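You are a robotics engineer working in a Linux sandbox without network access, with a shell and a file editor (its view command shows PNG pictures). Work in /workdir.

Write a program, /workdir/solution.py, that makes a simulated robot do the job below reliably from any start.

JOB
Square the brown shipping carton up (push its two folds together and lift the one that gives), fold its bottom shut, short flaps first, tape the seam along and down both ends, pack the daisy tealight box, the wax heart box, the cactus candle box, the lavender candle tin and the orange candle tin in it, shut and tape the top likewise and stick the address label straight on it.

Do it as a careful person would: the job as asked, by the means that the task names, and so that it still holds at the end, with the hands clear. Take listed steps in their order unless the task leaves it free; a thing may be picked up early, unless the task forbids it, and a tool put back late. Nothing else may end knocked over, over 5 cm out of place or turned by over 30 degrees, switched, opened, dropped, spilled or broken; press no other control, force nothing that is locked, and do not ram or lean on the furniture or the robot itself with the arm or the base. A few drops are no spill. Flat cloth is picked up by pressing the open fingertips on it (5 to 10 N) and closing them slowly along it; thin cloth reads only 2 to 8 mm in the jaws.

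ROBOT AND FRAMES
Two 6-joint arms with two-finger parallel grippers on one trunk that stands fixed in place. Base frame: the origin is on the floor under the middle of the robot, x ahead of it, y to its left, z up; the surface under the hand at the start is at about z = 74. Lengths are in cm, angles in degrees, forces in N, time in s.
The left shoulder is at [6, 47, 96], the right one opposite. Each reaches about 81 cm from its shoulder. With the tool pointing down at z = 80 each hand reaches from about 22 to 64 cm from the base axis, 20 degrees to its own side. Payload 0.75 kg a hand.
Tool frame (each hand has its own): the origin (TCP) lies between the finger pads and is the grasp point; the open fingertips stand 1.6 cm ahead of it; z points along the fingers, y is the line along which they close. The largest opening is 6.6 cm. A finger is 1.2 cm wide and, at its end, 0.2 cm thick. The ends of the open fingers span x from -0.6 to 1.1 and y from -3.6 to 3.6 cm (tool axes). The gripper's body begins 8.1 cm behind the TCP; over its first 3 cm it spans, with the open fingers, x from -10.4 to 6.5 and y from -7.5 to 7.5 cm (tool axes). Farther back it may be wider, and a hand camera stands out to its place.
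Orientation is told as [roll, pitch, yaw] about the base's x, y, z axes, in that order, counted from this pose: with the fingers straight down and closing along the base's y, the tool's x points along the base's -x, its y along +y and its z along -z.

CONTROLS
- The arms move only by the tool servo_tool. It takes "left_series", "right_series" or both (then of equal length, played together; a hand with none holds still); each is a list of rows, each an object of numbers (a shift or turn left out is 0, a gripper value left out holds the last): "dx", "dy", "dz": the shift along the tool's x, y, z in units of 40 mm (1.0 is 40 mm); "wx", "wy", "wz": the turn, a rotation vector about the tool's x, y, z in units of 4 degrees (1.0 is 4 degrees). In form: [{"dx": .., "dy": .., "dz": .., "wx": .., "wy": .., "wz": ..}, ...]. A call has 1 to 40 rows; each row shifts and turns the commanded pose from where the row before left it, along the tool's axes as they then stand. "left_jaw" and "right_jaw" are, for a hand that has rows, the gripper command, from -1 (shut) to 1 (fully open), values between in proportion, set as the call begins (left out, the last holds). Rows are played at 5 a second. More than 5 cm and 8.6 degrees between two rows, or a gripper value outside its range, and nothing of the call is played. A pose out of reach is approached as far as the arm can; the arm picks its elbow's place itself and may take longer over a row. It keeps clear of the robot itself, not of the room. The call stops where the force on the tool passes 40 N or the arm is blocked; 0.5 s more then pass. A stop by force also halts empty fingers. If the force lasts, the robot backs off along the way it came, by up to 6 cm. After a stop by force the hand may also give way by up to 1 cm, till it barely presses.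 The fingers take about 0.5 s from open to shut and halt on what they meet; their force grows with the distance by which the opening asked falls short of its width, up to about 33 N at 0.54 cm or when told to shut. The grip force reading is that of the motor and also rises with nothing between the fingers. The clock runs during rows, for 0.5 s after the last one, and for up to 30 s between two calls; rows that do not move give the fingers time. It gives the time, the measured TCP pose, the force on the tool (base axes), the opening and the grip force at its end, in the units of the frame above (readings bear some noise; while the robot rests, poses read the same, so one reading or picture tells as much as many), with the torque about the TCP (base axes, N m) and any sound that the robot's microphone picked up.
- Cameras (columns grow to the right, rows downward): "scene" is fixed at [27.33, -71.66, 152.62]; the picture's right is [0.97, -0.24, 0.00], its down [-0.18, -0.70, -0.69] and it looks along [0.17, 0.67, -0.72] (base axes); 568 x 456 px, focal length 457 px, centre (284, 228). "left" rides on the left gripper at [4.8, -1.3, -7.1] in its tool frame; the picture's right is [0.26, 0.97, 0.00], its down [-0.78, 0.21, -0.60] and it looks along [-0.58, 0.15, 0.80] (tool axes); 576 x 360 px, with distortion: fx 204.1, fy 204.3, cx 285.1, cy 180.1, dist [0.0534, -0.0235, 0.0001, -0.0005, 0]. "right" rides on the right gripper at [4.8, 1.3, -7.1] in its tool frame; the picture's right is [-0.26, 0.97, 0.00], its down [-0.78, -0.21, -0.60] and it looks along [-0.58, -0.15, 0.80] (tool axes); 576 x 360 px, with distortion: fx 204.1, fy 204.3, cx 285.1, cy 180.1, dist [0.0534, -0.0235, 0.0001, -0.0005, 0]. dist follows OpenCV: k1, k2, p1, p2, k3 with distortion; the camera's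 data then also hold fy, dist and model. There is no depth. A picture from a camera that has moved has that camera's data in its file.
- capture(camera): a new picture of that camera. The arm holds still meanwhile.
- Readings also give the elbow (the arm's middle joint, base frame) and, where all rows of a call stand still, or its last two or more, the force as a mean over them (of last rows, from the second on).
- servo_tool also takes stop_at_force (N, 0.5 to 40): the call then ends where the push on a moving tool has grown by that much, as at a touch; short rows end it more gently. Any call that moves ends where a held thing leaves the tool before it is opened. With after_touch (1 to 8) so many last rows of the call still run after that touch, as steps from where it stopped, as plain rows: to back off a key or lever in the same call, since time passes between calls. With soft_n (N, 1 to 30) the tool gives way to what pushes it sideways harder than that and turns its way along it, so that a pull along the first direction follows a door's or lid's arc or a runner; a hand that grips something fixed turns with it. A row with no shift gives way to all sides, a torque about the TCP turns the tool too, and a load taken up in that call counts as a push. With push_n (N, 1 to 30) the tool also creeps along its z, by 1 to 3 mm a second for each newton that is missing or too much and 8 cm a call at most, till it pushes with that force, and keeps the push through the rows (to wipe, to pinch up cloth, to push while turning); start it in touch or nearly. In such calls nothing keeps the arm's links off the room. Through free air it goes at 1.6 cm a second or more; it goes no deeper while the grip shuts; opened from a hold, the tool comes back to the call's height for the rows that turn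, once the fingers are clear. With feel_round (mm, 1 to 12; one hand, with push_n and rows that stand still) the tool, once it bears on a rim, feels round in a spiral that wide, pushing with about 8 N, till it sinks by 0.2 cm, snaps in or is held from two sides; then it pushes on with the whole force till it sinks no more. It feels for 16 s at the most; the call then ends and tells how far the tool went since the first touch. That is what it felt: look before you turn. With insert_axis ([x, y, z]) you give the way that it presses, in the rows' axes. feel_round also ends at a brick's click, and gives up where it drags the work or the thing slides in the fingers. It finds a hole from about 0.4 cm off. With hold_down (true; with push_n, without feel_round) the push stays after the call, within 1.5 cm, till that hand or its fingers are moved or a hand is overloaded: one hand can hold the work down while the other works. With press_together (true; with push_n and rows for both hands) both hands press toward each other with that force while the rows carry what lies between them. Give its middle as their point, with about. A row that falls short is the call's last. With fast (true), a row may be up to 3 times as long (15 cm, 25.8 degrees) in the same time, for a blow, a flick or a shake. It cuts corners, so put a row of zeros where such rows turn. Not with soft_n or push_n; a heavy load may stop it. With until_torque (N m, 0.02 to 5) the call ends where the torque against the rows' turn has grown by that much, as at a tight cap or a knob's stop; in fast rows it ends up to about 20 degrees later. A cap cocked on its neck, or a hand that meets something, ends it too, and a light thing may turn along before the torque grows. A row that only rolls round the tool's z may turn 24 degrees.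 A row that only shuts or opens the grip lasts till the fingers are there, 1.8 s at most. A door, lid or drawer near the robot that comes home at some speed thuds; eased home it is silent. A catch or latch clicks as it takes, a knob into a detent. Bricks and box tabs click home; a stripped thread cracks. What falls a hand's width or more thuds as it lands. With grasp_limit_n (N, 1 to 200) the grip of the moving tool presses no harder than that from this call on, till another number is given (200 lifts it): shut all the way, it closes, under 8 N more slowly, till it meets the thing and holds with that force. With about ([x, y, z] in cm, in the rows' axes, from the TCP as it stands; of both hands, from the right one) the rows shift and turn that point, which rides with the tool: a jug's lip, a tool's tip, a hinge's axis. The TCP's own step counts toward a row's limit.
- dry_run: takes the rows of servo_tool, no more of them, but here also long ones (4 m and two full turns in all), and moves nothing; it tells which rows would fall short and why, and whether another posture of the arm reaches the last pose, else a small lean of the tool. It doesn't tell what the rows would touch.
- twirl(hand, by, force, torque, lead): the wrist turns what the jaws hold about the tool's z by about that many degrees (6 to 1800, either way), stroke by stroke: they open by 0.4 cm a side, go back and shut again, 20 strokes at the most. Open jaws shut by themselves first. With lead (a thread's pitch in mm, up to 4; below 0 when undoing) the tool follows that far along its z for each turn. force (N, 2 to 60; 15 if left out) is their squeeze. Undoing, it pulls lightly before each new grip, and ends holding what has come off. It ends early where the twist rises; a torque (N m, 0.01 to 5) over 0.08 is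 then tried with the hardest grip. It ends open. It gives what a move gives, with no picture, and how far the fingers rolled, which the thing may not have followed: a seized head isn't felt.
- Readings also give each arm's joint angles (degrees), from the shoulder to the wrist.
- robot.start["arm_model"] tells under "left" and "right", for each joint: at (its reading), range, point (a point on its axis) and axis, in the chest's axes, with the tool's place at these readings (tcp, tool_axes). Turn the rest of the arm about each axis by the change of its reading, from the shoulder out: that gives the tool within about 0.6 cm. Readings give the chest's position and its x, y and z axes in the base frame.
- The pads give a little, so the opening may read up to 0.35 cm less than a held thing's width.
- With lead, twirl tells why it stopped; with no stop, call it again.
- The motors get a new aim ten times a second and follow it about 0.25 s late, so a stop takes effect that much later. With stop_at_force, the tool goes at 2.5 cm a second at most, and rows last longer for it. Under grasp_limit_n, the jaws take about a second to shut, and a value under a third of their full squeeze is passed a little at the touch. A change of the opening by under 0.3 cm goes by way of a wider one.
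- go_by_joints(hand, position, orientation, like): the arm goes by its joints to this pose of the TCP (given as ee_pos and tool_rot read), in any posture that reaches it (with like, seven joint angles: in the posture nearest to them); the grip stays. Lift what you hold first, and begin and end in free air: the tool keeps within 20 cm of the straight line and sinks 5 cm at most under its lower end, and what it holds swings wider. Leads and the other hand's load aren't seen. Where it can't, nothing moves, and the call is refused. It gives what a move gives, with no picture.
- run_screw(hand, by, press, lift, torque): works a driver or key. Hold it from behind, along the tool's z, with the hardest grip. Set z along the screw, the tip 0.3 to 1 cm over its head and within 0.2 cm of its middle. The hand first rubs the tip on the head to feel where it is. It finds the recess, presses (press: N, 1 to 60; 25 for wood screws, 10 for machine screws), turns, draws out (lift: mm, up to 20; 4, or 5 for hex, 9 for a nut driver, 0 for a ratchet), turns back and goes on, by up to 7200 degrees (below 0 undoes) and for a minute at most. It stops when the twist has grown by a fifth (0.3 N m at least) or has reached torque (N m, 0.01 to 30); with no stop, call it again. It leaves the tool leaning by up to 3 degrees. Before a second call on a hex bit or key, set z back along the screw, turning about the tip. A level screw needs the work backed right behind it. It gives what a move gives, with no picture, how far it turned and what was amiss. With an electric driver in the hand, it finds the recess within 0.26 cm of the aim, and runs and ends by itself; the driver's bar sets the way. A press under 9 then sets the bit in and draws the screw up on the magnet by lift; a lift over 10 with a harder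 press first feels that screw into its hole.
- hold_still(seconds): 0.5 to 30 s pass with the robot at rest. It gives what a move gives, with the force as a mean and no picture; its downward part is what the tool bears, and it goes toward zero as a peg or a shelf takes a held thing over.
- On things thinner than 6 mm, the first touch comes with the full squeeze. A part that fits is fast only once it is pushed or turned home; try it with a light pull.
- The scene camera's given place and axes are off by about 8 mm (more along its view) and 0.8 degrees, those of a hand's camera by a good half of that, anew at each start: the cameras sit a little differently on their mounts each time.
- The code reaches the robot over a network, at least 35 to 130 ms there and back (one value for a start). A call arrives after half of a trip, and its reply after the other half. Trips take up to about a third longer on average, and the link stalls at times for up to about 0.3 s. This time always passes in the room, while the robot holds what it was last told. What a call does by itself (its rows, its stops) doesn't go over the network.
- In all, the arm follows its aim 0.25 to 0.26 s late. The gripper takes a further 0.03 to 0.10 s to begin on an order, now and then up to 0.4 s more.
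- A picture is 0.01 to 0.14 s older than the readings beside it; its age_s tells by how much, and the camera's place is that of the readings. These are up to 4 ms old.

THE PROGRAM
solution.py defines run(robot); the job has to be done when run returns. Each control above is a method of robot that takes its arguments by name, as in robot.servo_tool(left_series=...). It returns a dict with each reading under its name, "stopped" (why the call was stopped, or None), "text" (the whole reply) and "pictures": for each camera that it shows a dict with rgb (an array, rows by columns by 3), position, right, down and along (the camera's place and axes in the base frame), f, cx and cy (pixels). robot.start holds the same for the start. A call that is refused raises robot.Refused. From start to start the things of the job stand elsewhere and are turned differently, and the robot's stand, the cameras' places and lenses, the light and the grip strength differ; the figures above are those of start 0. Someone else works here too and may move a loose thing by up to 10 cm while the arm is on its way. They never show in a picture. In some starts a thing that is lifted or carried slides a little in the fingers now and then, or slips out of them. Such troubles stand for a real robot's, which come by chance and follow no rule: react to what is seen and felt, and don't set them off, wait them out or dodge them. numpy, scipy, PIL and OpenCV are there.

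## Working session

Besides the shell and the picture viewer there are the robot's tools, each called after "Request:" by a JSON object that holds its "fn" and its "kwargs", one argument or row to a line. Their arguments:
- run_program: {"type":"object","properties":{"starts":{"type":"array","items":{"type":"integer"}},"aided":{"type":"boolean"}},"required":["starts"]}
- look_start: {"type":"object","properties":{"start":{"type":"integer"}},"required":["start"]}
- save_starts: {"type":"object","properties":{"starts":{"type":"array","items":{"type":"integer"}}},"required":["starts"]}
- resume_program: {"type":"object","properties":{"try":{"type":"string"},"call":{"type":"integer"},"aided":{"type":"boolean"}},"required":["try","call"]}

Start 0 reads:
clock: 0.0
left_ee_pos: [39.31, 14.23, 97.39]
left_tool_rot: [0.5, 0.6, 0.0]
left_force: [-0.2, 0.0, 0.4]
left_moment: [-0.02, -0.07, 0.0]
left_grip_width: 6.62
left_finger_force: 0.1
left_joint angles: [44.5, 23.1, 0.0, 74.4, 0.1, 83.3, 44.4]
left_elbow: [18.37, 34.66, 121.14]
right_ee_pos: [33.2, -12.28, 99.69]
right_tool_rot: [-0.6, 0.4, 0.1]
right_force: [-0.7, -0.1, -0.7]
right_moment: [0.01, 0.02, -0.03]
right_grip_width: 6.61
right_finger_force: 0.1
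right_joint angles: [51.9, 17.2, 0.0, 79.0, 0.0, 84.5, 51.8]
right_elbow: [14.95, -35.51, 122.77]
chest position: [0.01, 0.01, 96.02]
chest axes: [[1.0, 0.0, 0.0], [0.0, 1.0, 0.0], [0.0, 0.0, 1.0]]
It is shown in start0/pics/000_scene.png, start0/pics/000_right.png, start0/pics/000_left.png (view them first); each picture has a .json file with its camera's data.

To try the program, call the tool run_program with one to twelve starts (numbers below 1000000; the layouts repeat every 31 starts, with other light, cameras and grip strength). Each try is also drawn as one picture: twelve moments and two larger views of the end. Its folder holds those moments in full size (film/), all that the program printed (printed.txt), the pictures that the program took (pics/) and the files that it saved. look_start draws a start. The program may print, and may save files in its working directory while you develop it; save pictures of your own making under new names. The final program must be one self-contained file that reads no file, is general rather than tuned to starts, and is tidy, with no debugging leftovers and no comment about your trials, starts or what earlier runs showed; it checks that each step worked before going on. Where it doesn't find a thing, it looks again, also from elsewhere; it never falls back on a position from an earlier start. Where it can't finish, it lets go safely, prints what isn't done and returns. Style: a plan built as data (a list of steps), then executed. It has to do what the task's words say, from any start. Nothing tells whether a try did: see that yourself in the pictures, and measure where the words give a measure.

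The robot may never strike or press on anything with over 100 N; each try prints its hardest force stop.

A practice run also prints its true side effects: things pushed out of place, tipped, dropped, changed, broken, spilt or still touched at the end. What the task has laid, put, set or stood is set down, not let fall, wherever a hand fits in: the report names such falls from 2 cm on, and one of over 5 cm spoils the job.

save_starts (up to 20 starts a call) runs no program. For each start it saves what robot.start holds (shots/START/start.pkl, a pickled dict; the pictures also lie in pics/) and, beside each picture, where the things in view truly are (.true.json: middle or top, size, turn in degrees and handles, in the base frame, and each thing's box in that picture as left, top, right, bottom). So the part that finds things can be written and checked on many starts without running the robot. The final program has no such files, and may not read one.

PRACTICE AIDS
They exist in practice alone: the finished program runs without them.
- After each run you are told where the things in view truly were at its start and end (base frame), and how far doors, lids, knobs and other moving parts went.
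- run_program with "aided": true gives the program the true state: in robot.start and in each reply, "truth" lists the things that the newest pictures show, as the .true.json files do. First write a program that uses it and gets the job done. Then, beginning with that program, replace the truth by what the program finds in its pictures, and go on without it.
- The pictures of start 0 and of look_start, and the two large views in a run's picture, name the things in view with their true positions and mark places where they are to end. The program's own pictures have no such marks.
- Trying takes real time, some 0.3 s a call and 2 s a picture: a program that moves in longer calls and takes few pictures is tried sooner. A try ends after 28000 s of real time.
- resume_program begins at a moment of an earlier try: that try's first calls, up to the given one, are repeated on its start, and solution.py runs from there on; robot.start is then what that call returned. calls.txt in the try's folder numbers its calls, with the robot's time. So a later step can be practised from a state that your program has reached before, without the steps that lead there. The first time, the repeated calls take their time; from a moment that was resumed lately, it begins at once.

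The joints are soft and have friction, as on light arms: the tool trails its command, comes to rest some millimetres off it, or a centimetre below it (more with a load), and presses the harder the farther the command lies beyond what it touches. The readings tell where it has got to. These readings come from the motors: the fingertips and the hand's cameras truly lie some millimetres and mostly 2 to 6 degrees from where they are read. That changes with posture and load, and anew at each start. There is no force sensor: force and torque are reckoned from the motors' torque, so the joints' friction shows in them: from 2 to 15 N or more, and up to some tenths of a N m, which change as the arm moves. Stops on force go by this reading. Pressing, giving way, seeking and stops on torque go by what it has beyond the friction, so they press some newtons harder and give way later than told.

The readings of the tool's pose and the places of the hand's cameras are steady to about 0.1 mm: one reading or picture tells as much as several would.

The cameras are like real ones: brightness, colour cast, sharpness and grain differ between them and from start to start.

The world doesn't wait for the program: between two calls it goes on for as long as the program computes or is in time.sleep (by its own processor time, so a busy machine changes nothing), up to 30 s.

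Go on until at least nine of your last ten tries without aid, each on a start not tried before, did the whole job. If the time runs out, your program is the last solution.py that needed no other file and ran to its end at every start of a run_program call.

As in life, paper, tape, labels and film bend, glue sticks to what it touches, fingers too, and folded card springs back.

```bash
cd /workdir; ls -laR . | head -50; cat start0/pics/*.json; nproc; free -g; python3 -V
```

```text
.:
total 16
drwxr-xr-x  4 agent agent 4096 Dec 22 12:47 .
drwxr-xr-x 22 root  root  4096 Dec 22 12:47 ..
drwxr-xr-x  2 agent agent 4096 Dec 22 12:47 pics
drwxr-xr-x  3 agent agent 4096 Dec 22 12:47 start0

./pics:
total 8
drwxr-xr-x 2 agent agent 4096 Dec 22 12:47 .
drwxr-xr-x 4 agent agent 4096 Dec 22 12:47 ..

./start0:
total 12
drwxr-xr-x 3 agent agent 4096 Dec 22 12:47 .
drwxr-xr-x 4 agent agent 4096 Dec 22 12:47 ..
drwxr-xr-x 2 agent agent 4096 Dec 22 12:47 pics

./start0/pics:
total 928
drwxr-xr-x 2 agent agent   4096 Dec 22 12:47 .
drwxr-xr-x 3 agent agent   4096 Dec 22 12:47 ..
-rw-r--r-- 1 agent agent    274 Jan  1  1970 000_left.json
-rw-r--r-- 1 agent agent 276698 Jan  1  1970 000_left.png
-rw-r--r-- 1 agent agent    276 Jan  1  1970 000_right.json
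-rw-r--r-- 1 agent agent 289882 Jan  1  1970 000_right.png
-rw-r--r-- 1 agent agent    194 Jan  1  1970 000_scene.json
-rw-r--r-- 1 agent agent 357559 Jan  1  1970 000_scene.png
{"position": [34.65, 12.95, 104.5], "right": [-0.2567, 0.9664, 0.0105], "down": [0.7821, 0.2013, 0.5897], "along": [0.5678, 0.1596, -0.8076], "f": 204.1, "cx": 285.1, "cy": 180.1, "fy": 204.3, "dist": [0.0534, -0.0235, 0.0001, -0.0005, 0], "model": "radial", "age_s": 0.049}{"position": [28.44, -10.93, 106.76], "right": [0.2539, 0.9672, -0.0122], "down": [0.781, -0.1976, 0.5924], "along": [0.5706, -0.1599, -0.8056], "f": 204.1, "cx": 285.1, "cy": 180.1, "fy": 204.3, "dist": [0.0534, -0.0235, 0.0001, -0.0005, 0], "model": "radial", "age_s": 0.04}{"position": [27.33, -71.66, 152.62], "right": [0.97, -0.2433, 0.0], "down": [-0.1757, -0.7004, -0.6918], "along": [0.1683, 0.671, -0.7221], "f": 457.4, "cx": 284.0, "cy": 228.0, "age_s": 0.034}2
               total        used        free      shared  buff/cache   available
Mem:               3           0           3           0           0           3
Swap:              0           0           0
Python 3.13.15
```

View /workdir/start0/pics/000_scene.png

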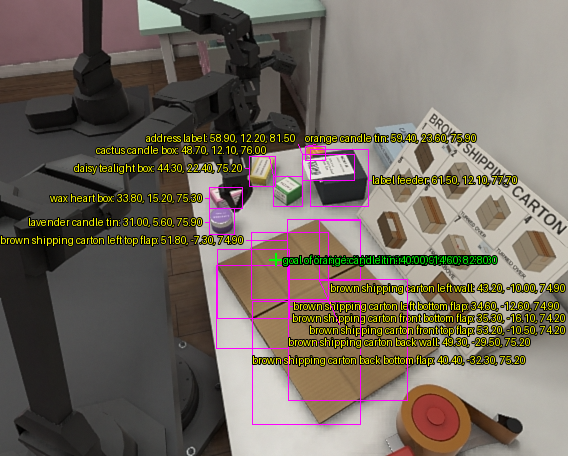

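View /workdir/start0/pics/000_right.png

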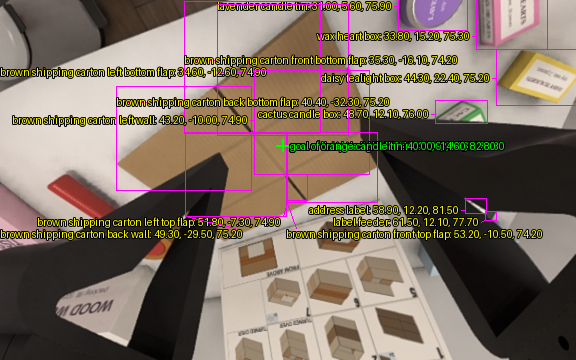

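View /workdir/start0/pics/000_left.png

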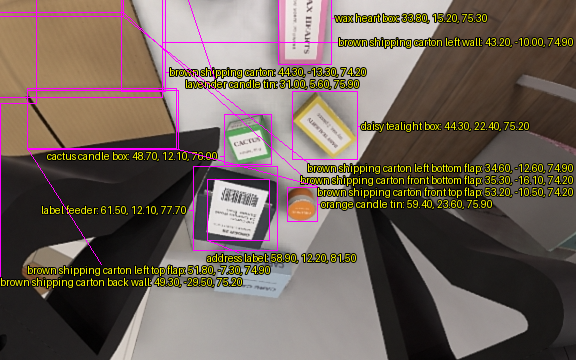

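Request:
{"fn": "save_starts", "kwargs": {
  "starts": [0,1,2,3,4,5,6,7,8,9,10,11,12,13,14,15,16,17,18,19]
}}

```text
shots/0: start.pkl, pics/000_scene.true.json, pics/000_right.true.json, pics/000_left.true.json
shots/1: start.pkl, pics/000_scene.true.json, pics/000_right.true.json, pics/000_left.true.json
shots/2: start.pkl, pics/000_scene.true.json, pics/000_right.true.json, pics/000_left.true.json
shots/3: start.pkl, pics/000_scene.true.json, pics/000_right.true.json, pics/000_left.true.json
shots/4: start.pkl, pics/000_scene.true.json, pics/000_right.true.json, pics/000_left.true.json
shots/5: start.pkl, pics/000_scene.true.json, pics/000_right.true.json, pics/000_left.true.json
shots/6: start.pkl, pics/000_scene.true.json, pics/000_right.true.json, pics/000_left.true.json
shots/7: start.pkl, pics/000_scene.true.json, pics/000_right.true.json, pics/000_left.true.json
shots/8: start.pkl, pics/000_scene.true.json, pics/000_right.true.json, pics/000_left.true.json
shots/9: start.pkl, pics/000_scene.true.json, pics/000_right.true.json, pics/000_left.true.json
shots/10: start.pkl, pics/000_scene.true.json, pics/000_right.true.json, pics/000_left.true.json
shots/11: start.pkl, pics/000_scene.true.json, pics/000_right.true.json, pics/000_left.true.json
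shots/12: start.pkl, pics/000_scene.true.json, pics/000_right.true.json, pics/000_left.true.json
shots/13: start.pkl, pics/000_scene.true.json, pics/000_right.true.json, pics/000_left.true.json
shots/14: start.pkl, pics/000_scene.true.json, pics/000_right.true.json, pics/000_left.true.json
shots/15: start.pkl, pics/000_scene.true.json, pics/000_right.true.json, pics/000_left.true.json
shots/16: start.pkl, pics/000_scene.true.json, pics/000_right.true.json, pics/000_left.true.json
shots/17: start.pkl, pics/000_scene.true.json, pics/000_right.true.json, pics/000_left.true.json
shots/18: start.pkl, pics/000_scene.true.json, pics/000_right.true.json, pics/000_left.true.json
shots/19: start.pkl, pics/000_scene.true.json, pics/000_right.true.json, pics/000_left.true.json
```

Request:
{"fn": "look_start", "kwargs": {
  "start": 1
}}

```text
clock: 0.0
left_ee_pos: [37.03, 19.49, 99.45]
left_tool_rot: [0.5, 0.5, -0.1]
left_force: [0.1, -0.2, 0.7]
left_moment: [0.0, 0.05, 0.01]
left_grip_width: 6.62
left_finger_force: 0.0
left_joint angles: [41.6, 12.1, 0.0, 86.9, 0.0, 81.8, 41.4]
left_elbow: [15.03, 39.08, 124.13]
right_ee_pos: [33.51, -11.4, 101.12]
right_tool_rot: [-0.6, 0.5, 0.1]
right_force: [-0.1, 0.0, -0.6]
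right_moment: [0.05, -0.04, 0.0]
right_grip_width: 6.57
right_finger_force: 0.0
right_joint angles: [52.3, 18.7, 0.0, 74.0, 0.1, 88.0, 52.2]
right_elbow: [15.44, -35.05, 122.5]
chest position: [-0.0, 0.0, 96.01]
chest axes: [[1.0, 0.0004, 0.0], [-0.0004, 1.0, 0.0], [0.0, 0.0, 1.0]]
pictures: runs/002_start1/pics/000_scene.png, runs/002_start1/pics/000_right.png, runs/002_start1/pics/000_left.png
```

```bash
cd /workdir; ls -R shots/0; python3 -c "
import json,pickle
d=json.load(open('shots/0/pics/000_scene.true.json'))
print(type(d))
for x in (d if isinstance(d,list) else d.items()): print(x)
s=pickle.load(open('shots/0/start.pkl','rb'))
for k,v in s.items():
    if k!='pictures': print(k,':',v)
"
```

```text
shots/0:
pics
start.pkl

shots/0/pics:
000_left.json
000_left.png
000_left.true.json
000_right.json
000_right.png
000_right.true.json
000_scene.json
000_scene.png
000_scene.true.json
<class 'dict'>
('time_s', 0.0)
('things', [{'name': 'brown shipping carton', 'centre': [44.3, -13.3, 74.2], 'size': [24.0, 10.1, 0.4], 'yaw': -73.0, 'tilt': 0, 'foot_top_z': [74.0, 74.3]}, {'name': 'daisy tealight box', 'centre': [44.3, 22.4, 75.2], 'size': [9.0, 4.6, 2.4], 'yaw': -118.0, 'tilt': 0, 'foot_top_z': [74.0, 76.4], 'box': [249, 156, 275, 186]}, {'name': 'brown shipping carton inside', 'top': [40.0, -14.6, 82.8], 'size': [22.8, 15.8], 'yaw': -73.0}, {'name': 'wax heart box', 'centre': [33.8, 15.2, 75.3], 'size': [7.5, 5.0, 2.6], 'yaw': 15.0, 'tilt': 0, 'foot_top_z': [74.0, 76.6], 'box': [209, 187, 242, 208]}, {'name': 'cactus candle box', 'centre': [48.7, 12.1, 76.0], 'size': [5.2, 5.2, 4.0], 'yaw': 119.0, 'tilt': 0, 'foot_top_z': [74.0, 78.0], 'box': [273, 176, 302, 206]}, {'name': 'lavender candle tin', 'centre': [31.0, 5.6, 75.9], 'size': [5.4, 5.4, 3.8], 'yaw': 174.0, 'tilt':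 0, 'foot_top_z': [74.0, 77.8], 'box': [209, 208, 234, 234]}, {'name': 'orange candle tin', 'centre': [59.4, 23.6, 75.9], 'size': [5.4, 5.4, 3.8], 'yaw': -81.0, 'tilt': 0, 'foot_top_z': [74.0, 77.8], 'box': [305, 146, 325, 160]}, {'name': 'address label', 'centre': [58.9, 12.2, 81.5], 'size': [7.6, 11.4, 0.0], 'yaw': -92.0, 'tilt': 0, 'foot_top_z': [81.4, 81.6], 'box': [302, 154, 354, 180]}, {'name': 'brown shipping carton left bottom flap', 'centre': [34.6, -12.6, 74.9], 'handles': [[32.1, -16.3, 75.0]], 'moves': 'turns', 'axis': [0.3, -0.95, 0.03], 'pivot': [38.8, -11.3, 74.9], 'now': 0.0, 'shut_open': [90.0, 0.0], 'box': [217, 249, 289, 318]}, {'name': 'brown shipping carton front bottom flap', 'centre': [35.3, -16.1, 74.2], 'handles': [[30.8, -13.4, 74.2]], 'moves': 'turns', 'axis': [-0.3, 0.95, 0.0], 'pivot': [39.4, -14.8, 74.2], 'now': 0.0, 'shut_open': [90.0, 0.0], 'box': [216, 265, 288, 348]}, {'name': 'brown shipping carton left wall', 'centre': [43.2, -10.0, 74.9], 'moves': 'turns', 'axis': [-0.95, -0.3, 0.0], 'pivot': [45.7, -18.1, 75.0], 'now': 2.0, 'shut_open': [90.0, 0.0], 'box': [251, 232, 328, 299]}, {'name': 'label feeder', 'centre': [61.5, 12.1, 77.7], 'size': [12.0, 11.8, 7.5], 'yaw': -92.0, 'tilt': 0, 'foot_top_z': [74.0, 81.5], 'box': [310, 149, 368, 206]}, {'name': 'brown shipping carton left top flap', 'centre': [51.8, -7.3, 74.9], 'handles': [[55.1, -6.2, 74.9]], 'moves': 'turns', 'axis': [-0.3, 0.95, -0.03], 'pivot': [47.7, -8.6, 74.9], 'now': 0.0, 'shut_open': [90.0, 0.0], 'box': [287, 219, 360, 279]}, {'name': 'brown shipping carton front top flap', 'centre': [53.2, -10.5, 74.2], 'handles': [[56.5, -9.5, 74.2]], 'moves': 'turns', 'axis': [0.3, -0.95, 0.0], 'pivot': [49.1, -11.8, 74.2], 'now': 0.0, 'shut_open': [90.0, 0.0], 'box': [319, 220, 360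, 280]}, {'name': 'brown shipping carton back bottom flap', 'centre': [40.4, -32.3, 75.2], 'handles': [[38.2, -37.1, 75.2]], 'moves': 'turns', 'axis': [0.3, -0.95, 0.0], 'pivot': [44.5, -31.0, 75.2], 'now': 0.0, 'shut_open': [90.0, 0.0], 'box': [252, 301, 360, 424]}, {'name': 'brown shipping carton back wall', 'centre': [49.3, -29.5, 75.2], 'moves': 'turns', 'axis': [-0.95, -0.3, 0.0], 'pivot': [52.9, -41.0, 75.0], 'now': 178.0, 'shut_open': [90.0, 0.0], 'box': [288, 279, 407, 400]}])
stopped : None
text : clock: 0.0
left_ee_pos: [39.31, 14.23, 97.39]
left_tool_rot: [0.5, 0.6, 0.0]
left_force: [-0.2, 0.0, 0.4]
left_moment: [-0.02, -0.07, 0.0]
left_grip_width: 6.62
left_finger_force: 0.1
left_joint angles: [44.5, 23.1, 0.0, 74.4, 0.1, 83.3, 44.4]
left_elbow: [18.37, 34.66, 121.14]
right_ee_pos: [33.2, -12.28, 99.69]
right_tool_rot: [-0.6, 0.4, 0.1]
right_force: [-0.7, -0.1, -0.7]
right_moment: [0.01, 0.02, -0.03]
right_grip_width: 6.61
right_finger_force: 0.1
right_joint angles: [51.9, 17.2, 0.0, 79.0, 0.0, 84.5, 51.8]
right_elbow: [14.95, -35.51, 122.77]
chest position: [0.01, 0.01, 96.02]
chest axes: [[1.0, 0.0, 0.0], [0.0, 1.0, 0.0], [0.0, 0.0, 1.0]]
clock : 0.0
left_ee_pos : [39.31, 14.23, 97.39]
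left_tool_rot : [0.5, 0.6, 0.0]
left_force : [-0.2, 0.0, 0.4]
left_moment : [-0.02, -0.07, 0.0]
left_grip_width : 6.62
left_finger_force : 0.1
left_joint angles : [44.5, 23.1, 0.0, 74.4, 0.1, 83.3, 44.4]
left_elbow : [18.37, 34.66, 121.14]
right_ee_pos : [33.2, -12.28, 99.69]
right_tool_rot : [-0.6, 0.4, 0.1]
right_force : [-0.7, -0.1, -0.7]
right_moment : [0.01, 0.02, -0.03]
right_grip_width : 6.61
right_finger_force : 0.1
right_joint angles : [51.9, 17.2, 0.0, 79.0, 0.0, 84.5, 51.8]
right_elbow : [14.95, -35.51, 122.77]
chest position : [0.01, 0.01, 96.02]
chest axes : [[1.0, 0.0, 0.0], [0.0, 1.0, 0.0], [0.0, 0.0, 1.0]]
arm_model : {'left': {'at': [44.5, 23.1, 0.0, 74.37, 0.08, 83.31, 44.43], 'range': [[-175.0, 175.0], [-104.0, 70.0], [0.0, 0.0], [2.0, 178.0], [-175.0, 175.0], [-105.0, 126.0], [-175.0, 175.0]], 'point': [[6.0, 47.0, -4.8], [6.0, 47.0, 0.0], [6.0, 47.0, 0.0], [18.3, 34.91, 25.26], [32.45, 21.01, 22.66], [39.52, 14.06, 21.36], [39.41, 14.15, 10.88]], 'axis': [[0.0, 0.0, -1.0], [0.7009, 0.7133, 0.0], [0.0, 0.0, 0.0], [0.7009, 0.7133, 0.0], [-0.7072, 0.695, 0.13], [0.7008, 0.7134, -0.0014], [0.0107, -0.0085, 0.9999]], 'slides': [False, False, False, False, False, False, False], 'tcp': [39.31, 14.23, 1.38], 'tool_axes': [[-1.0, 0.0002, 0.0099], [0.0003, 1.0, 0.0085], [-0.0099, 0.0085, -0.9999]]}, 'right': {'at': [51.94, 17.18, 0.0, 79.05, 0.01, 84.51, 51.83], 'range': [[-175.0, 175.0], [-104.0, 70.0], [0.0, 0.0], [2.0, 178.0], [-175.0, 175.0], [-105.0, 126.0], [-175.0, 175.0]], 'point': [[6.0, -47.0, -4.81], [6.0, -47.0, 0.0], [6.0, -47.0, 0.0], [14.97, -35.54, 26.9], [27.23, -19.89, 24.74], [33.35, -12.06, 23.65], [33.27, -12.17, 13.18]], 'axis': [[0.0, 0.0, 1.0], [-0.7874, 0.6165, 0.0], [0.0, 0.0, 0.0], [-0.7874, 0.6165, 0.0], [0.6128, 0.7827, -0.1084], [-0.7874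, 0.6165, 0.0003], [-0.008, -0.0098, -0.9999]], 'slides': [False, False, False, False, False, False, False], 'tcp': [33.2, -12.26, 3.68], 'tool_axes': [[-1.0, -0.001, 0.0073], [-0.0011, 1.0, -0.0098], [-0.0072, -0.0098, -0.9999]]}}
```

Request:
{"fn": "save_starts", "kwargs": {
  "starts": [20,21,22,23,24,25,26,27,28,29,30]
}}

```text
shots/20: start.pkl, pics/000_scene.true.json, pics/000_right.true.json, pics/000_left.true.json
shots/21: start.pkl, pics/000_scene.true.json, pics/000_right.true.json, pics/000_left.true.json
shots/22: start.pkl, pics/000_scene.true.json, pics/000_right.true.json, pics/000_left.true.json
shots/23: start.pkl, pics/000_scene.true.json, pics/000_right.true.json, pics/000_left.true.json
shots/24: start.pkl, pics/000_scene.true.json, pics/000_right.true.json, pics/000_left.true.json
shots/25: start.pkl, pics/000_scene.true.json, pics/000_right.true.json, pics/000_left.true.json
shots/26: start.pkl, pics/000_scene.true.json, pics/000_right.true.json, pics/000_left.true.json
shots/27: start.pkl, pics/000_scene.true.json, pics/000_right.true.json, pics/000_left.true.json
shots/28: start.pkl, pics/000_scene.true.json, pics/000_right.true.json, pics/000_left.true.json
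shots/29: start.pkl, pics/000_scene.true.json, pics/000_right.true.json, pics/000_left.true.json
shots/30: start.pkl, pics/000_scene.true.json, pics/000_right.true.json, pics/000_left.true.json
```

```bash
cd /workdir; mkdir -p tmp; python3 -c "
import json,pickle
from PIL import Image
for cam in ['right','left']:
  d=json.load(open(f'shots/0/pics/000_{cam}.true.json'))
  for x in d['things']: print(x)
  print()
im=Image.new('RGB',(568*3,456*3))
for i in range(9):
  im.paste(Image.open(f'shots/{i}/pics/000_scene.png'),((i%3)*568,(i//3)*456))
im.save('tmp/a.png')
Image.open('shots/0/pics/000_scene.png').resize((568*3,456*3),Image.LANCZOS).save('tmp/b.png')
"
```

```text
{'name': 'brown shipping carton', 'centre': [44.3, -13.3, 74.2], 'size': [24.0, 10.1, 0.4], 'yaw': -73.0, 'tilt': 0, 'foot_top_z': [74.0, 74.3]}
{'name': 'daisy tealight box', 'centre': [44.3, 22.4, 75.2], 'size': [9.0, 4.6, 2.4], 'yaw': -118.0, 'tilt': 0, 'foot_top_z': [74.0, 76.4], 'box': [496, 49, 584, 105]}
{'name': 'brown shipping carton inside', 'top': [40.0, -14.6, 82.8], 'size': [22.8, 15.8], 'yaw': -73.0}
{'name': 'wax heart box', 'centre': [33.8, 15.2, 75.3], 'size': [7.5, 5.0, 2.6], 'yaw': 15.0, 'tilt': 0, 'foot_top_z': [74.0, 76.6], 'box': [476, -30, 547, 49]}
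{'name': 'cactus candle box', 'centre': [48.7, 12.1, 76.0], 'size': [5.2, 5.2, 4.0], 'yaw': 119.0, 'tilt': 0, 'foot_top_z': [74.0, 78.0], 'box': [435, 100, 487, 123]}
{'name': 'lavender candle tin', 'centre': [31.0, 5.6, 75.9], 'size': [5.4, 5.4, 3.8], 'yaw': 174.0, 'tilt': 0, 'foot_top_z': [74.0, 77.8], 'box': [398, -32, 467, 30]}
{'name': 'orange candle tin', 'centre': [59.4, 23.6, 75.9], 'size': [5.4, 5.4, 3.8], 'yaw': -81.0, 'tilt': 0, 'foot_top_z': [74.0, 77.8]}
{'name': 'address label', 'centre': [58.9, 12.2, 81.5], 'size': [7.6, 11.4, 0.0], 'yaw': -92.0, 'tilt': 0, 'foot_top_z': [81.4, 81.6], 'box': [465, 198, 486, 213]}
{'name': 'brown shipping carton left bottom flap', 'centre': [34.6, -12.6, 74.9], 'handles': [[32.1, -16.3, 75.0]], 'moves': 'turns', 'axis': [0.3, -0.95, 0.03], 'pivot': [38.8, -11.3, 74.9], 'now': 0.0, 'shut_open': [90.0, 0.0], 'box': [217, 4, 348, 135]}
{'name': 'brown shipping carton front bottom flap', 'centre': [35.3, -16.1, 74.2], 'handles': [[30.8, -13.4, 74.2]], 'moves': 'turns', 'axis': [-0.3, 0.95, 0.0], 'pivot': [39.4, -14.8, 74.2], 'now': 0.0, 'shut_open': [90.0, 0.0], 'box': [184, 1, 320, 133]}
{'name': 'brown shipping carton left wall', 'centre': [43.2, -10.0, 74.9], 'moves': 'turns', 'axis': [-0.95, -0.3, 0.0], 'pivot': [45.7, -18.1, 75.0], 'now': 2.0, 'shut_open': [90.0, 0.0], 'box': [254, 70, 369, 174]}
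{'name': 'label feeder', 'centre': [61.5, 12.1, 77.7], 'size': [12.0, 11.8, 7.5], 'yaw': -92.0, 'tilt': 0, 'foot_top_z': [74.0, 81.5], 'box': [485, 211, 496, 220]}
{'name': 'brown shipping carton left top flap', 'centre': [51.8, -7.3, 74.9], 'handles': [[55.1, -6.2, 74.9]], 'moves': 'turns', 'axis': [-0.3, 0.95, -0.03], 'pivot': [47.7, -8.6, 74.9], 'now': 0.0, 'shut_open': [90.0, 0.0], 'box': [287, 132, 377, 202]}
{'name': 'brown shipping carton front top flap', 'centre': [53.2, -10.5, 74.2], 'handles': [[56.5, -9.5, 74.2]], 'moves': 'turns', 'axis': [0.3, -0.95, 0.0], 'pivot': [49.1, -11.8, 74.2], 'now': 0.0, 'shut_open': [90.0, 0.0], 'box': [286, 174, 307, 200]}
{'name': 'brown shipping carton back bottom flap', 'centre': [40.4, -32.3, 75.2], 'handles': [[38.2, -37.1, 75.2]], 'moves': 'turns', 'axis': [0.3, -0.95, 0.0], 'pivot': [44.5, -31.0, 75.2], 'now': 0.0, 'shut_open': [90.0, 0.0], 'box': [116, 86, 251, 190]}
{'name': 'brown shipping carton back wall', 'centre': [49.3, -29.5, 75.2], 'moves': 'turns', 'axis': [-0.95, -0.3, 0.0], 'pivot': [52.9, -41.0, 75.0], 'now': 178.0, 'shut_open': [90.0, 0.0], 'box': [185, 132, 286, 216]}

{'name': 'brown shipping carton', 'centre': [44.3, -13.3, 74.2], 'size': [24.0, 10.1, 0.4], 'yaw': -73.0, 'tilt': 0, 'foot_top_z': [74.0, 74.3], 'box': [121, -17, 165, 91]}
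{'name': 'daisy tealight box', 'centre': [44.3, 22.4, 75.2], 'size': [9.0, 4.6, 2.4], 'yaw': -118.0, 'tilt': 0, 'foot_top_z': [74.0, 76.4], 'box': [292, 91, 357, 159]}
{'name': 'brown shipping carton inside', 'top': [40.0, -14.6, 82.8], 'size': [22.8, 15.8], 'yaw': -73.0}
{'name': 'wax heart box', 'centre': [33.8, 15.2, 75.3], 'size': [7.5, 5.0, 2.6], 'yaw': 15.0, 'tilt': 0, 'foot_top_z': [74.0, 76.6], 'box': [278, -28, 331, 64]}
{'name': 'cactus candle box', 'centre': [48.7, 12.1, 76.0], 'size': [5.2, 5.2, 4.0], 'yaw': 119.0, 'tilt': 0, 'foot_top_z': [74.0, 78.0], 'box': [224, 114, 271, 164]}
{'name': 'lavender candle tin', 'centre': [31.0, 5.6, 75.9], 'size': [5.4, 5.4, 3.8], 'yaw': 174.0, 'tilt': 0, 'foot_top_z': [74.0, 77.8], 'box': [185, -33, 244, -9]}
{'name': 'orange candle tin', 'centre': [59.4, 23.6, 75.9], 'size': [5.4, 5.4, 3.8], 'yaw': -81.0, 'tilt': 0, 'foot_top_z': [74.0, 77.8], 'box': [287, 187, 317, 221]}
{'name': 'address label', 'centre': [58.9, 12.2, 81.5], 'size': [7.6, 11.4, 0.0], 'yaw': -92.0, 'tilt': 0, 'foot_top_z': [81.4, 81.6], 'box': [207, 179, 269, 240]}
{'name': 'brown shipping carton left bottom flap', 'centre': [34.6, -12.6, 74.9], 'handles': [[32.1, -16.3, 75.0]], 'moves': 'turns', 'axis': [0.3, -0.95, 0.03], 'pivot': [38.8, -11.3, 74.9], 'now': 0.0, 'shut_open': [90.0, 0.0], 'box': [-17, -32, 123, 16]}
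{'name': 'brown shipping carton front bottom flap', 'centre': [35.3, -16.1, 74.2], 'handles': [[30.8, -13.4, 74.2]], 'moves': 'turns', 'axis': [-0.3, 0.95, 0.0], 'pivot': [39.4, -14.8, 74.2], 'now': 0.0, 'shut_open': [90.0, 0.0], 'box': [-15, -32, 123, 12]}
{'name': 'brown shipping carton left wall', 'centre': [43.2, -10.0, 74.9], 'moves': 'turns', 'axis': [-0.95, -0.3, 0.0], 'pivot': [45.7, -18.1, 75.0], 'now': 2.0, 'shut_open': [90.0, 0.0], 'box': [-31, -12, 162, 97]}
{'name': 'label feeder', 'centre': [61.5, 12.1, 77.7], 'size': [12.0, 11.8, 7.5], 'yaw': -92.0, 'tilt': 0, 'foot_top_z': [74.0, 81.5], 'box': [193, 166, 277, 250]}
{'name': 'brown shipping carton left top flap', 'centre': [51.8, -7.3, 74.9], 'handles': [[55.1, -6.2, 74.9]], 'moves': 'turns', 'axis': [-0.3, 0.95, -0.03], 'pivot': [47.7, -8.6, 74.9], 'now': 0.0, 'shut_open': [90.0, 0.0], 'box': [27, 88, 176, 148]}
{'name': 'brown shipping carton front top flap', 'centre': [53.2, -10.5, 74.2], 'handles': [[56.5, -9.5, 74.2]], 'moves': 'turns', 'axis': [0.3, -0.95, 0.0], 'pivot': [49.1, -11.8, 74.2], 'now': 0.0, 'shut_open': [90.0, 0.0], 'box': [27, 90, 178, 149]}
{'name': 'brown shipping carton back bottom flap', 'centre': [40.4, -32.3, 75.2], 'handles': [[38.2, -37.1, 75.2]], 'moves': 'turns', 'axis': [0.3, -0.95, 0.0], 'pivot': [44.5, -31.0, 75.2], 'now': 0.0, 'shut_open': [90.0, 0.0]}
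{'name': 'brown shipping carton back wall', 'centre': [49.3, -29.5, 75.2], 'moves': 'turns', 'axis': [-0.95, -0.3, 0.0], 'pivot': [52.9, -41.0, 75.0], 'now': 178.0, 'shut_open': [90.0, 0.0], 'box': [-36, -7, 36, 103]}
```

View /workdir/tmp/a.png

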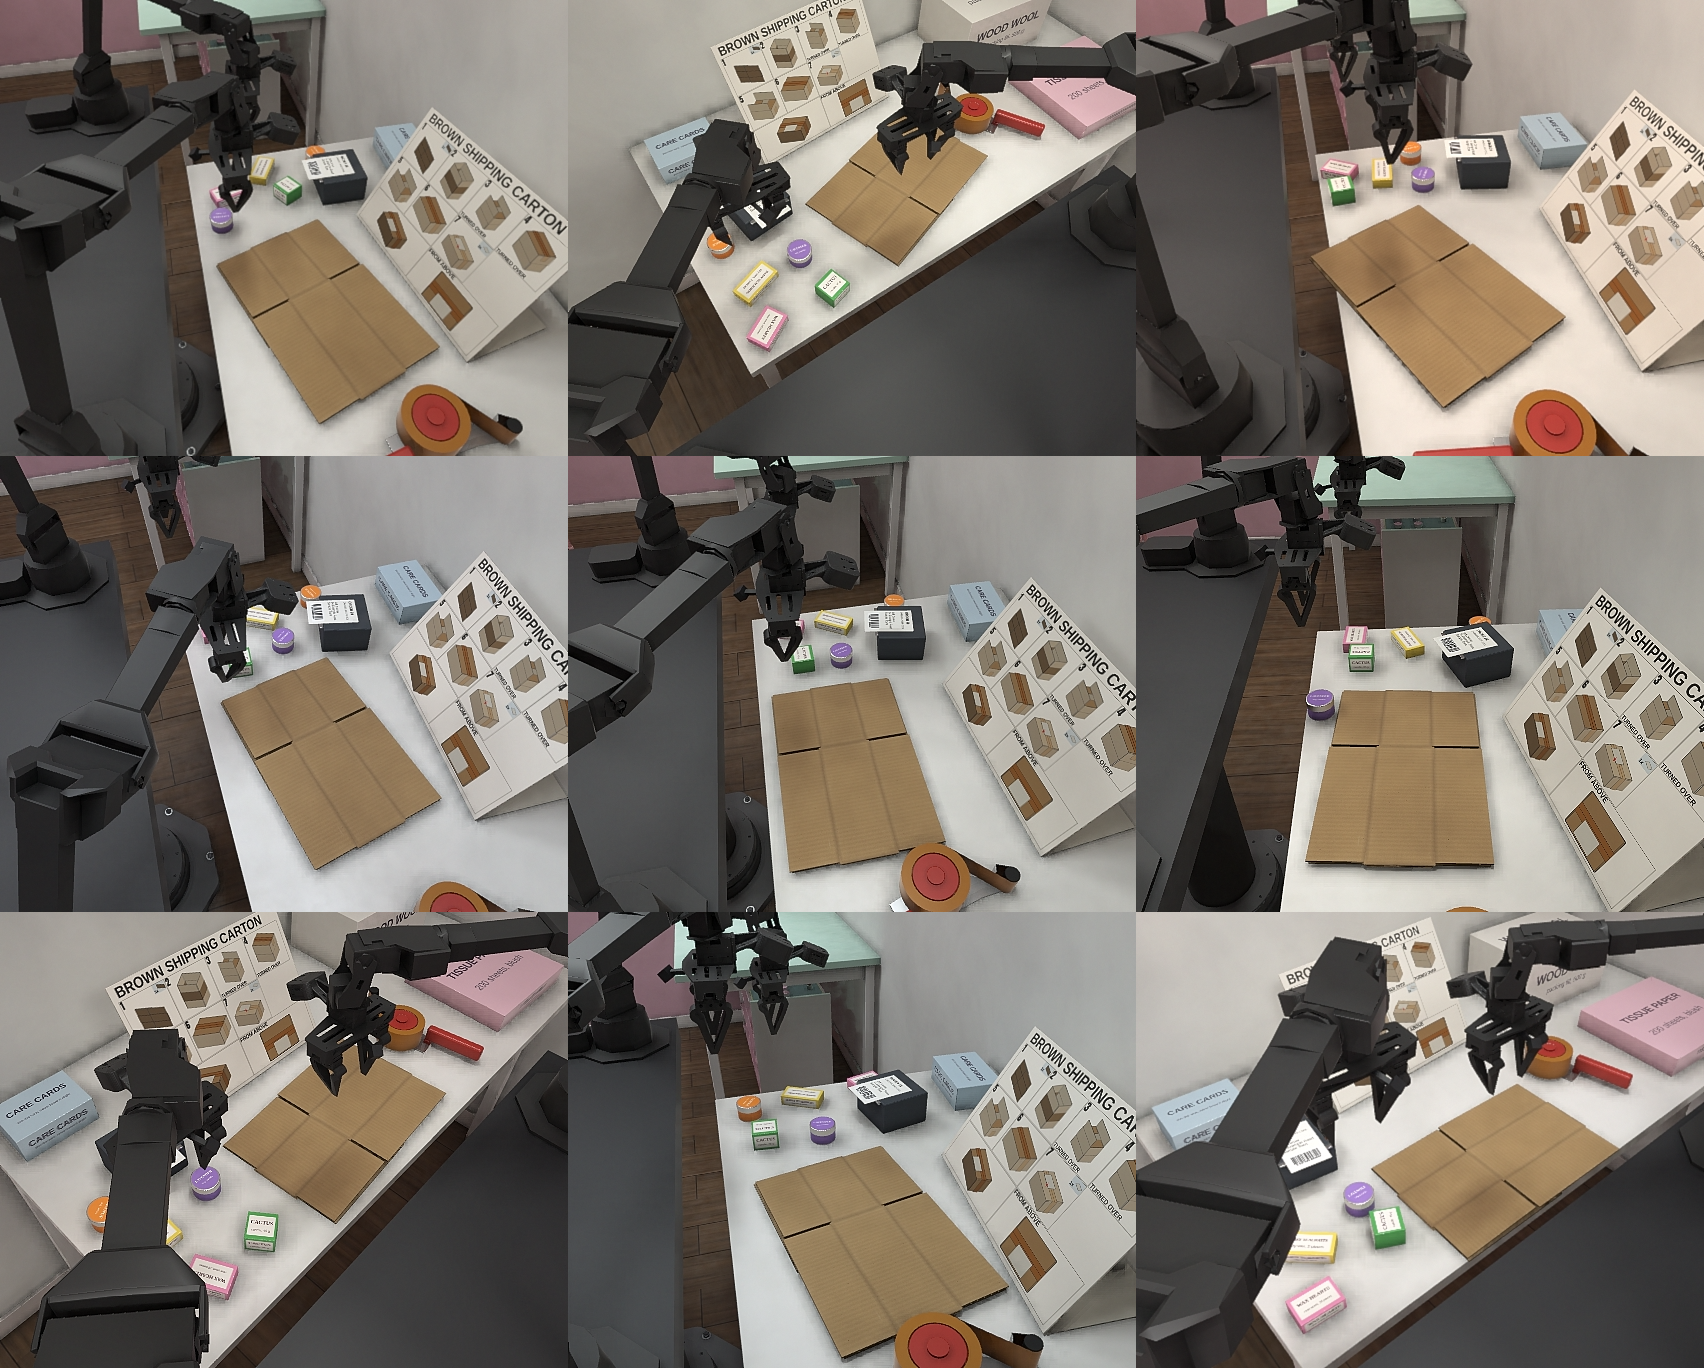

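View /workdir/tmp/b.png

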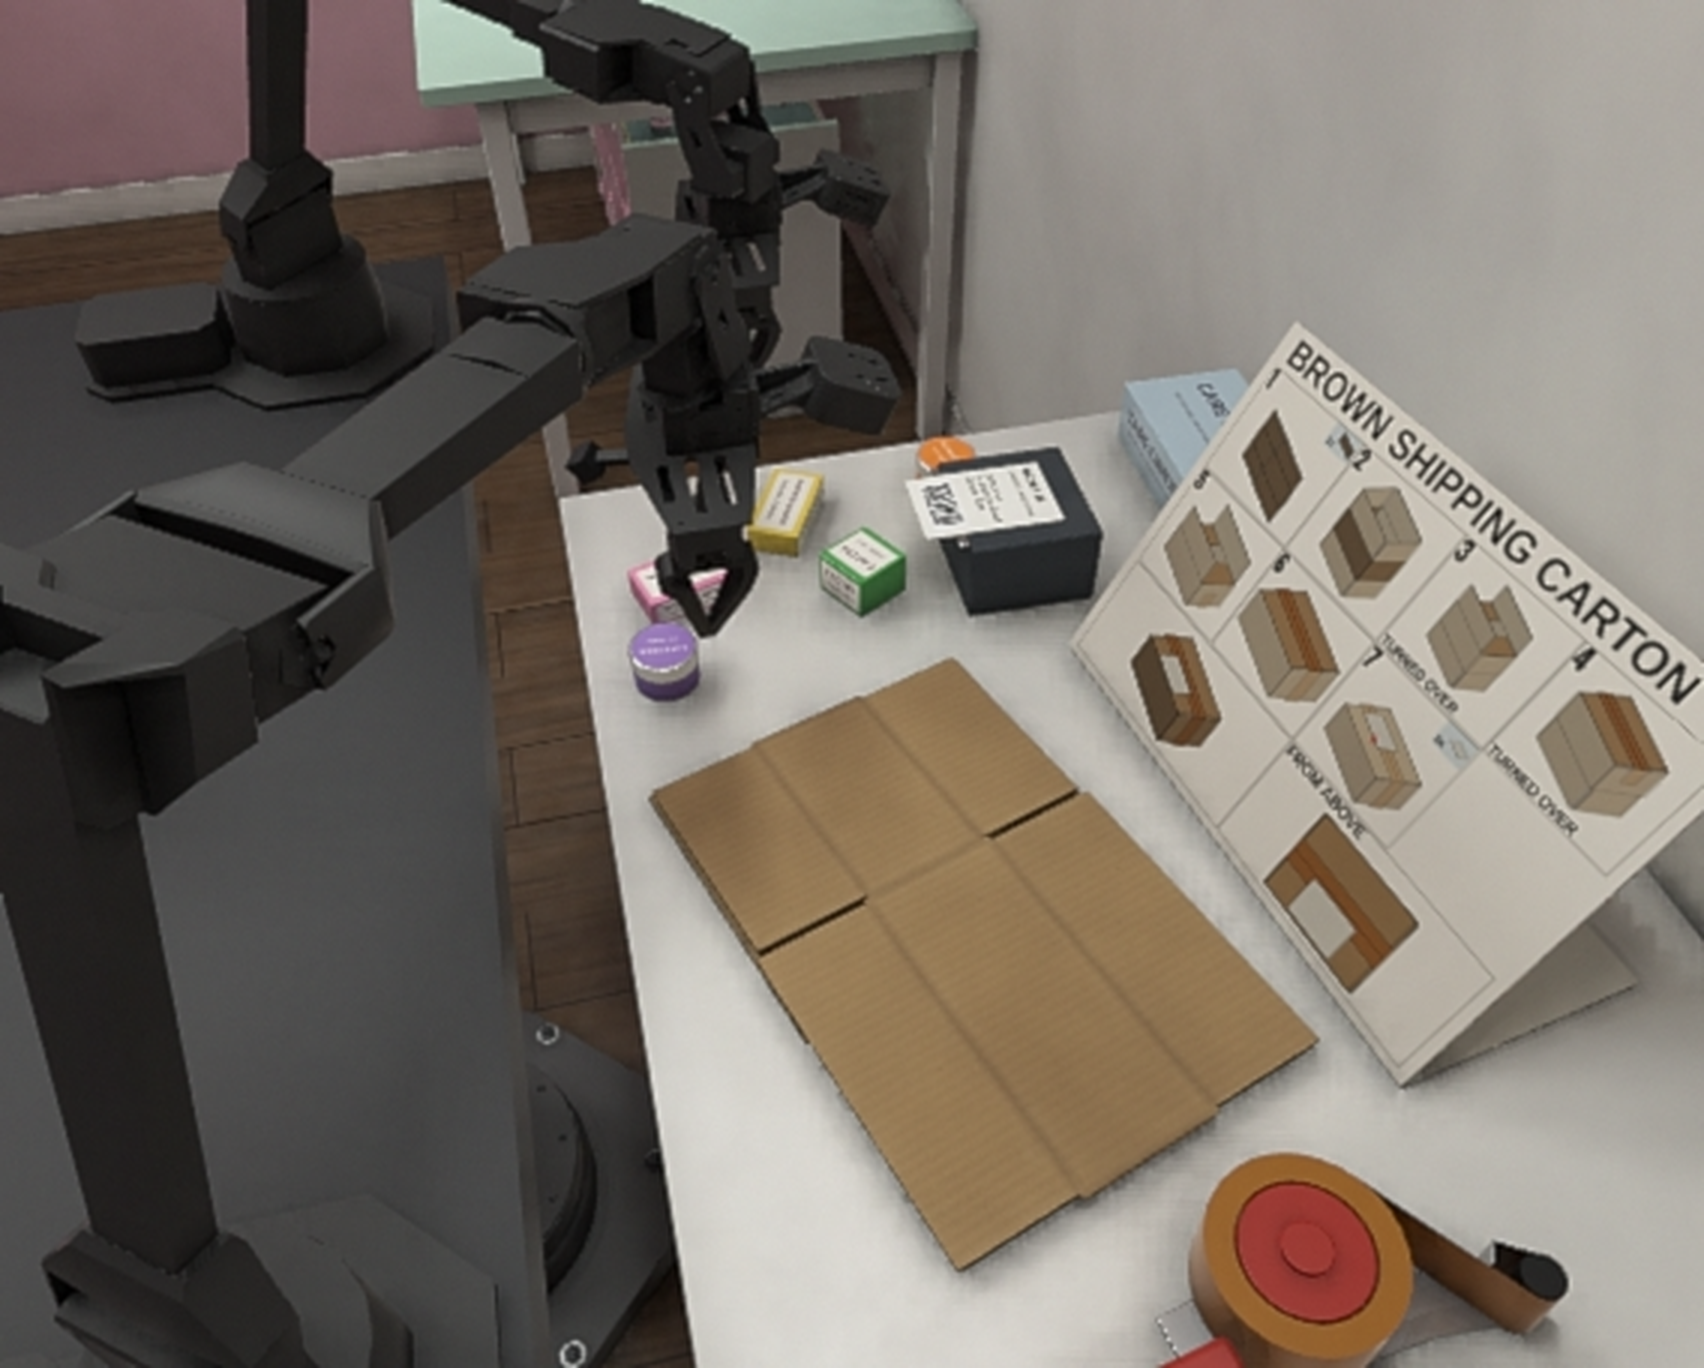

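```bash
cd /workdir; cat > tmp/tab.py <<'E'
import json,pickle
names=set()
T={}
for i in range(31):
    t={}
    for cam in ['scene','right','left']:
        for x in json.load(open(f'shots/{i}/pics/000_{cam}.true.json'))['things']:
            t[x['name']]=x
    T[i]=t; names|=set(t)
print(sorted(names))
for n in sorted(names):
    if 'flap' in n or 'wall' in n: continue
    ex=[T[i][n] for i in T if n in T[i]]
    print(n,len(ex),{k:v for k,v in ex[0].items() if k not in('name','box')}, set(tuple(e.get('size',[])) for e in ex))
for i in T:
    s=f'{i:2d} '
    c=json.load(open(f'shots/{i}/pics/000_scene.json'))
    s+=str([round(v) for v in c['position']])
    for n in ['brown shipping carton']+[n for n in sorted(names) if 'tape' in n]+['address label']:
        if n in T[i]:
            e=T[i][n]; s+=f" | {n[:8]} {e.get('centre')} {e.get('yaw')}"
    e=T[i].get('brown shipping carton left wall'); s+=f" {e and e['now']}"
    print(s)
E
python3 tmp/tab.py
```

```text
['address label', 'brown shipping carton', 'brown shipping carton back bottom flap', 'brown shipping carton back top flap', 'brown shipping carton back wall', 'brown shipping carton front bottom flap', 'brown shipping carton front top flap', 'brown shipping carton inside', 'brown shipping carton left bottom flap', 'brown shipping carton left top flap', 'brown shipping carton left wall', 'brown shipping carton right bottom flap', 'brown shipping carton right wall', 'cactus candle box', 'daisy tealight box', 'label feeder', 'lavender candle tin', 'orange candle tin', 'red tape gun', 'wax heart box']
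address label 31 {'centre': [58.9, 12.2, 81.5], 'size': [7.6, 11.4, 0.0], 'yaw': -92.0, 'tilt': 0, 'foot_top_z': [81.4, 81.6]} {(7.6, 11.4, 0.0)}
brown shipping carton 26 {'centre': [44.3, -13.3, 74.2], 'size': [24.0, 10.1, 0.4], 'yaw': -73.0, 'tilt': 0, 'foot_top_z': [74.0, 74.3]} {(24.0, 10.1, 0.4)}
brown shipping carton inside 31 {'top': [40.0, -14.6, 82.8], 'size': [22.8, 15.8], 'yaw': -73.0} {(22.8, 15.8)}
cactus candle box 31 {'centre': [48.7, 12.1, 76.0], 'size': [5.2, 5.2, 4.0], 'yaw': 119.0, 'tilt': 0, 'foot_top_z': [74.0, 78.0]} {(5.2, 5.2, 4.0)}
daisy tealight box 31 {'centre': [44.3, 22.4, 75.2], 'size': [9.0, 4.6, 2.4], 'yaw': -118.0, 'tilt': 0, 'foot_top_z': [74.0, 76.4]} {(9.0, 4.6, 2.4)}
label feeder 15 {'centre': [61.5, 12.1, 77.7], 'size': [12.0, 11.8, 7.5], 'yaw': -92.0, 'tilt': 0, 'foot_top_z': [74.0, 81.5]} {(12.0, 11.8, 7.5)}
lavender candle tin 31 {'centre': [31.0, 5.6, 75.9], 'size': [5.4, 5.4, 3.8], 'yaw': 174.0, 'tilt': 0, 'foot_top_z': [74.0, 77.8]} {(5.4, 5.4, 3.8)}
orange candle tin 31 {'centre': [59.4, 23.6, 75.9], 'size': [5.4, 5.4, 3.8], 'yaw': -81.0, 'tilt': 0, 'foot_top_z': [74.0, 77.8]} {(5.4, 5.4, 3.8)}
red tape gun 1 {'centre': [43.0, -54.8, 76.9], 'size': [30.7, 12.5, 5.8], 'yaw': -12.0, 'tilt': 0, 'foot_top_z': [74.0, 79.8], 'handles': [[33.5, -54.6, 76.9]]} {(30.7, 12.5, 5.8)}
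wax heart box 31 {'centre': [33.8, 15.2, 75.3], 'size': [7.5, 5.0, 2.6], 'yaw': 15.0, 'tilt': 0, 'foot_top_z': [74.0, 76.6]} {(7.5, 5.0, 2.6)}
 0 [27, -72, 153] | brown sh [44.3, -13.3, 74.2] -73.0 | address  [58.9, 12.2, 81.5] -92.0 2.0
 1 [-4, 28, 162] | brown sh [44.2, -13.5, 74.2] -72.0 | address  [54.3, 11.8, 81.5] -83.0 2.0
 2 [25, -86, 143] | brown sh [37.9, -17.0, 74.2] -66.0 | address  [59.6, 8.3, 81.5] -102.0 2.0
 3 [30, -56, 159] | brown sh [49.8, -2.7, 74.2] -79.0 | address  [64.4, 18.6, 81.5] -105.0 2.0
 4 [33, -70, 155] | brown sh [41.4, -9.0, 74.2] -90.0 | address  [57.6, 14.6, 81.5] -102.0 2.0
 5 [44, -85, 143] | brown sh [49.1, -11.4, 74.2] -95.0 | address  [62.6, 7.5, 81.5] -72.0 2.0
 6 [3, 40, 156] | brown sh [40.8, -13.6, 74.2] -86.0 | address  [57.7, 12.3, 81.5] -94.0 2.0
 7 [28, -82, 139] | brown sh [45.7, -11.8, 74.2] -80.0 | address  [59.7, 13.0, 81.5] -77.0 2.0
 8 [-12, 42, 151] | brown sh [38.1, -11.1, 74.2] -91.0 | address  [58.8, 10.8, 81.5] -98.0 2.0
 9 [25, -107, 178] | address  [56.6, 1.5, 81.5] -91.0 2.0
10 [3, 41, 161] | brown sh [49.8, -3.5, 74.2] -90.0 | address  [60.8, 18.0, 81.5] -90.0 2.0
11 [-18, 39, 141] | brown sh [41.7, -11.5, 74.2] -84.0 | address  [57.1, 12.1, 81.5] -80.0 2.0
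12 [14, -62, 159] | brown sh [44.7, -9.6, 74.2] -105.0 | address  [57.3, 11.5, 81.5] -84.0 2.0
13 [7, 73, 179] | brown sh [49.4, -13.3, 74.2] -97.0 | address  [55.6, 11.6, 81.5] -120.0 2.0
14 [17, -76, 145] | address  [60.8, 8.0, 81.5] -90.0 2.0
15 [16, -73, 137] | brown sh [44.8, -8.5, 74.2] -90.0 | address  [55.8, 13.0, 81.5] -90.0 2.0
16 [12, -72, 145] | brown sh [43.1, -10.6, 74.2] -102.0 | address  [59.6, 12.0, 81.5] -98.0 2.0
17 [15, -100, 175] | brown sh [50.0, -16.7, 74.2] -97.0 | address  [59.9, 7.6, 81.5] -90.0 2.0
18 [12, 96, 161] | brown sh [39.7, -12.4, 74.2] -82.0 | address  [53.0, 10.6, 81.5] -80.0 2.0
19 [20, -67, 144] | address  [61.6, 16.9, 81.5] -94.0 2.0
20 [18, -85, 151] | brown sh [37.3, -20.1, 74.2] -65.0 | address  [60.1, 4.8, 81.5] -126.0 2.0
21 [30, -70, 163] | address  [55.8, 3.0, 81.5] -90.0 2.0
22 [0, 39, 166] | brown sh [42.4, -0.6, 74.2] -91.0 | address  [57.5, 16.8, 81.5] -94.0 2.0
23 [23, 65, 134] | brown sh [33.6, -16.0, 74.2] -75.0 | red tape [43.0, -54.8, 76.9] -12.0 | address  [49.1, 7.5, 81.5] -90.0 2.0
24 [35, -73, 145] | brown sh [44.4, -6.3, 74.2] -89.0 | address  [60.8, 16.5, 81.5] -77.0 2.0
25 [18, -69, 150] | brown sh [39.3, -13.8, 74.2] -90.0 | address  [57.0, 12.8, 81.5] -96.0 2.0
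26 [30, -68, 157] | address  [61.9, 5.8, 81.5] -101.0 2.0
27 [15, -76, 148] | brown sh [39.0, -11.0, 74.2] -71.0 | address  [51.4, 13.1, 81.5] -97.0 2.0
28 [28, -67, 159] | brown sh [48.3, -14.1, 74.2] -92.0 | address  [55.8, 8.0, 81.5] -90.0 2.0
29 [42, -79, 154] | brown sh [43.7, -13.8, 74.2] -73.0 | address  [62.9, 6.9, 81.5] -96.0 2.0
30 [-1, 64, 176] | brown sh [49.8, -13.5, 74.2] -90.0 | address  [60.8, 8.0, 81.5] -90.0 2.0
```

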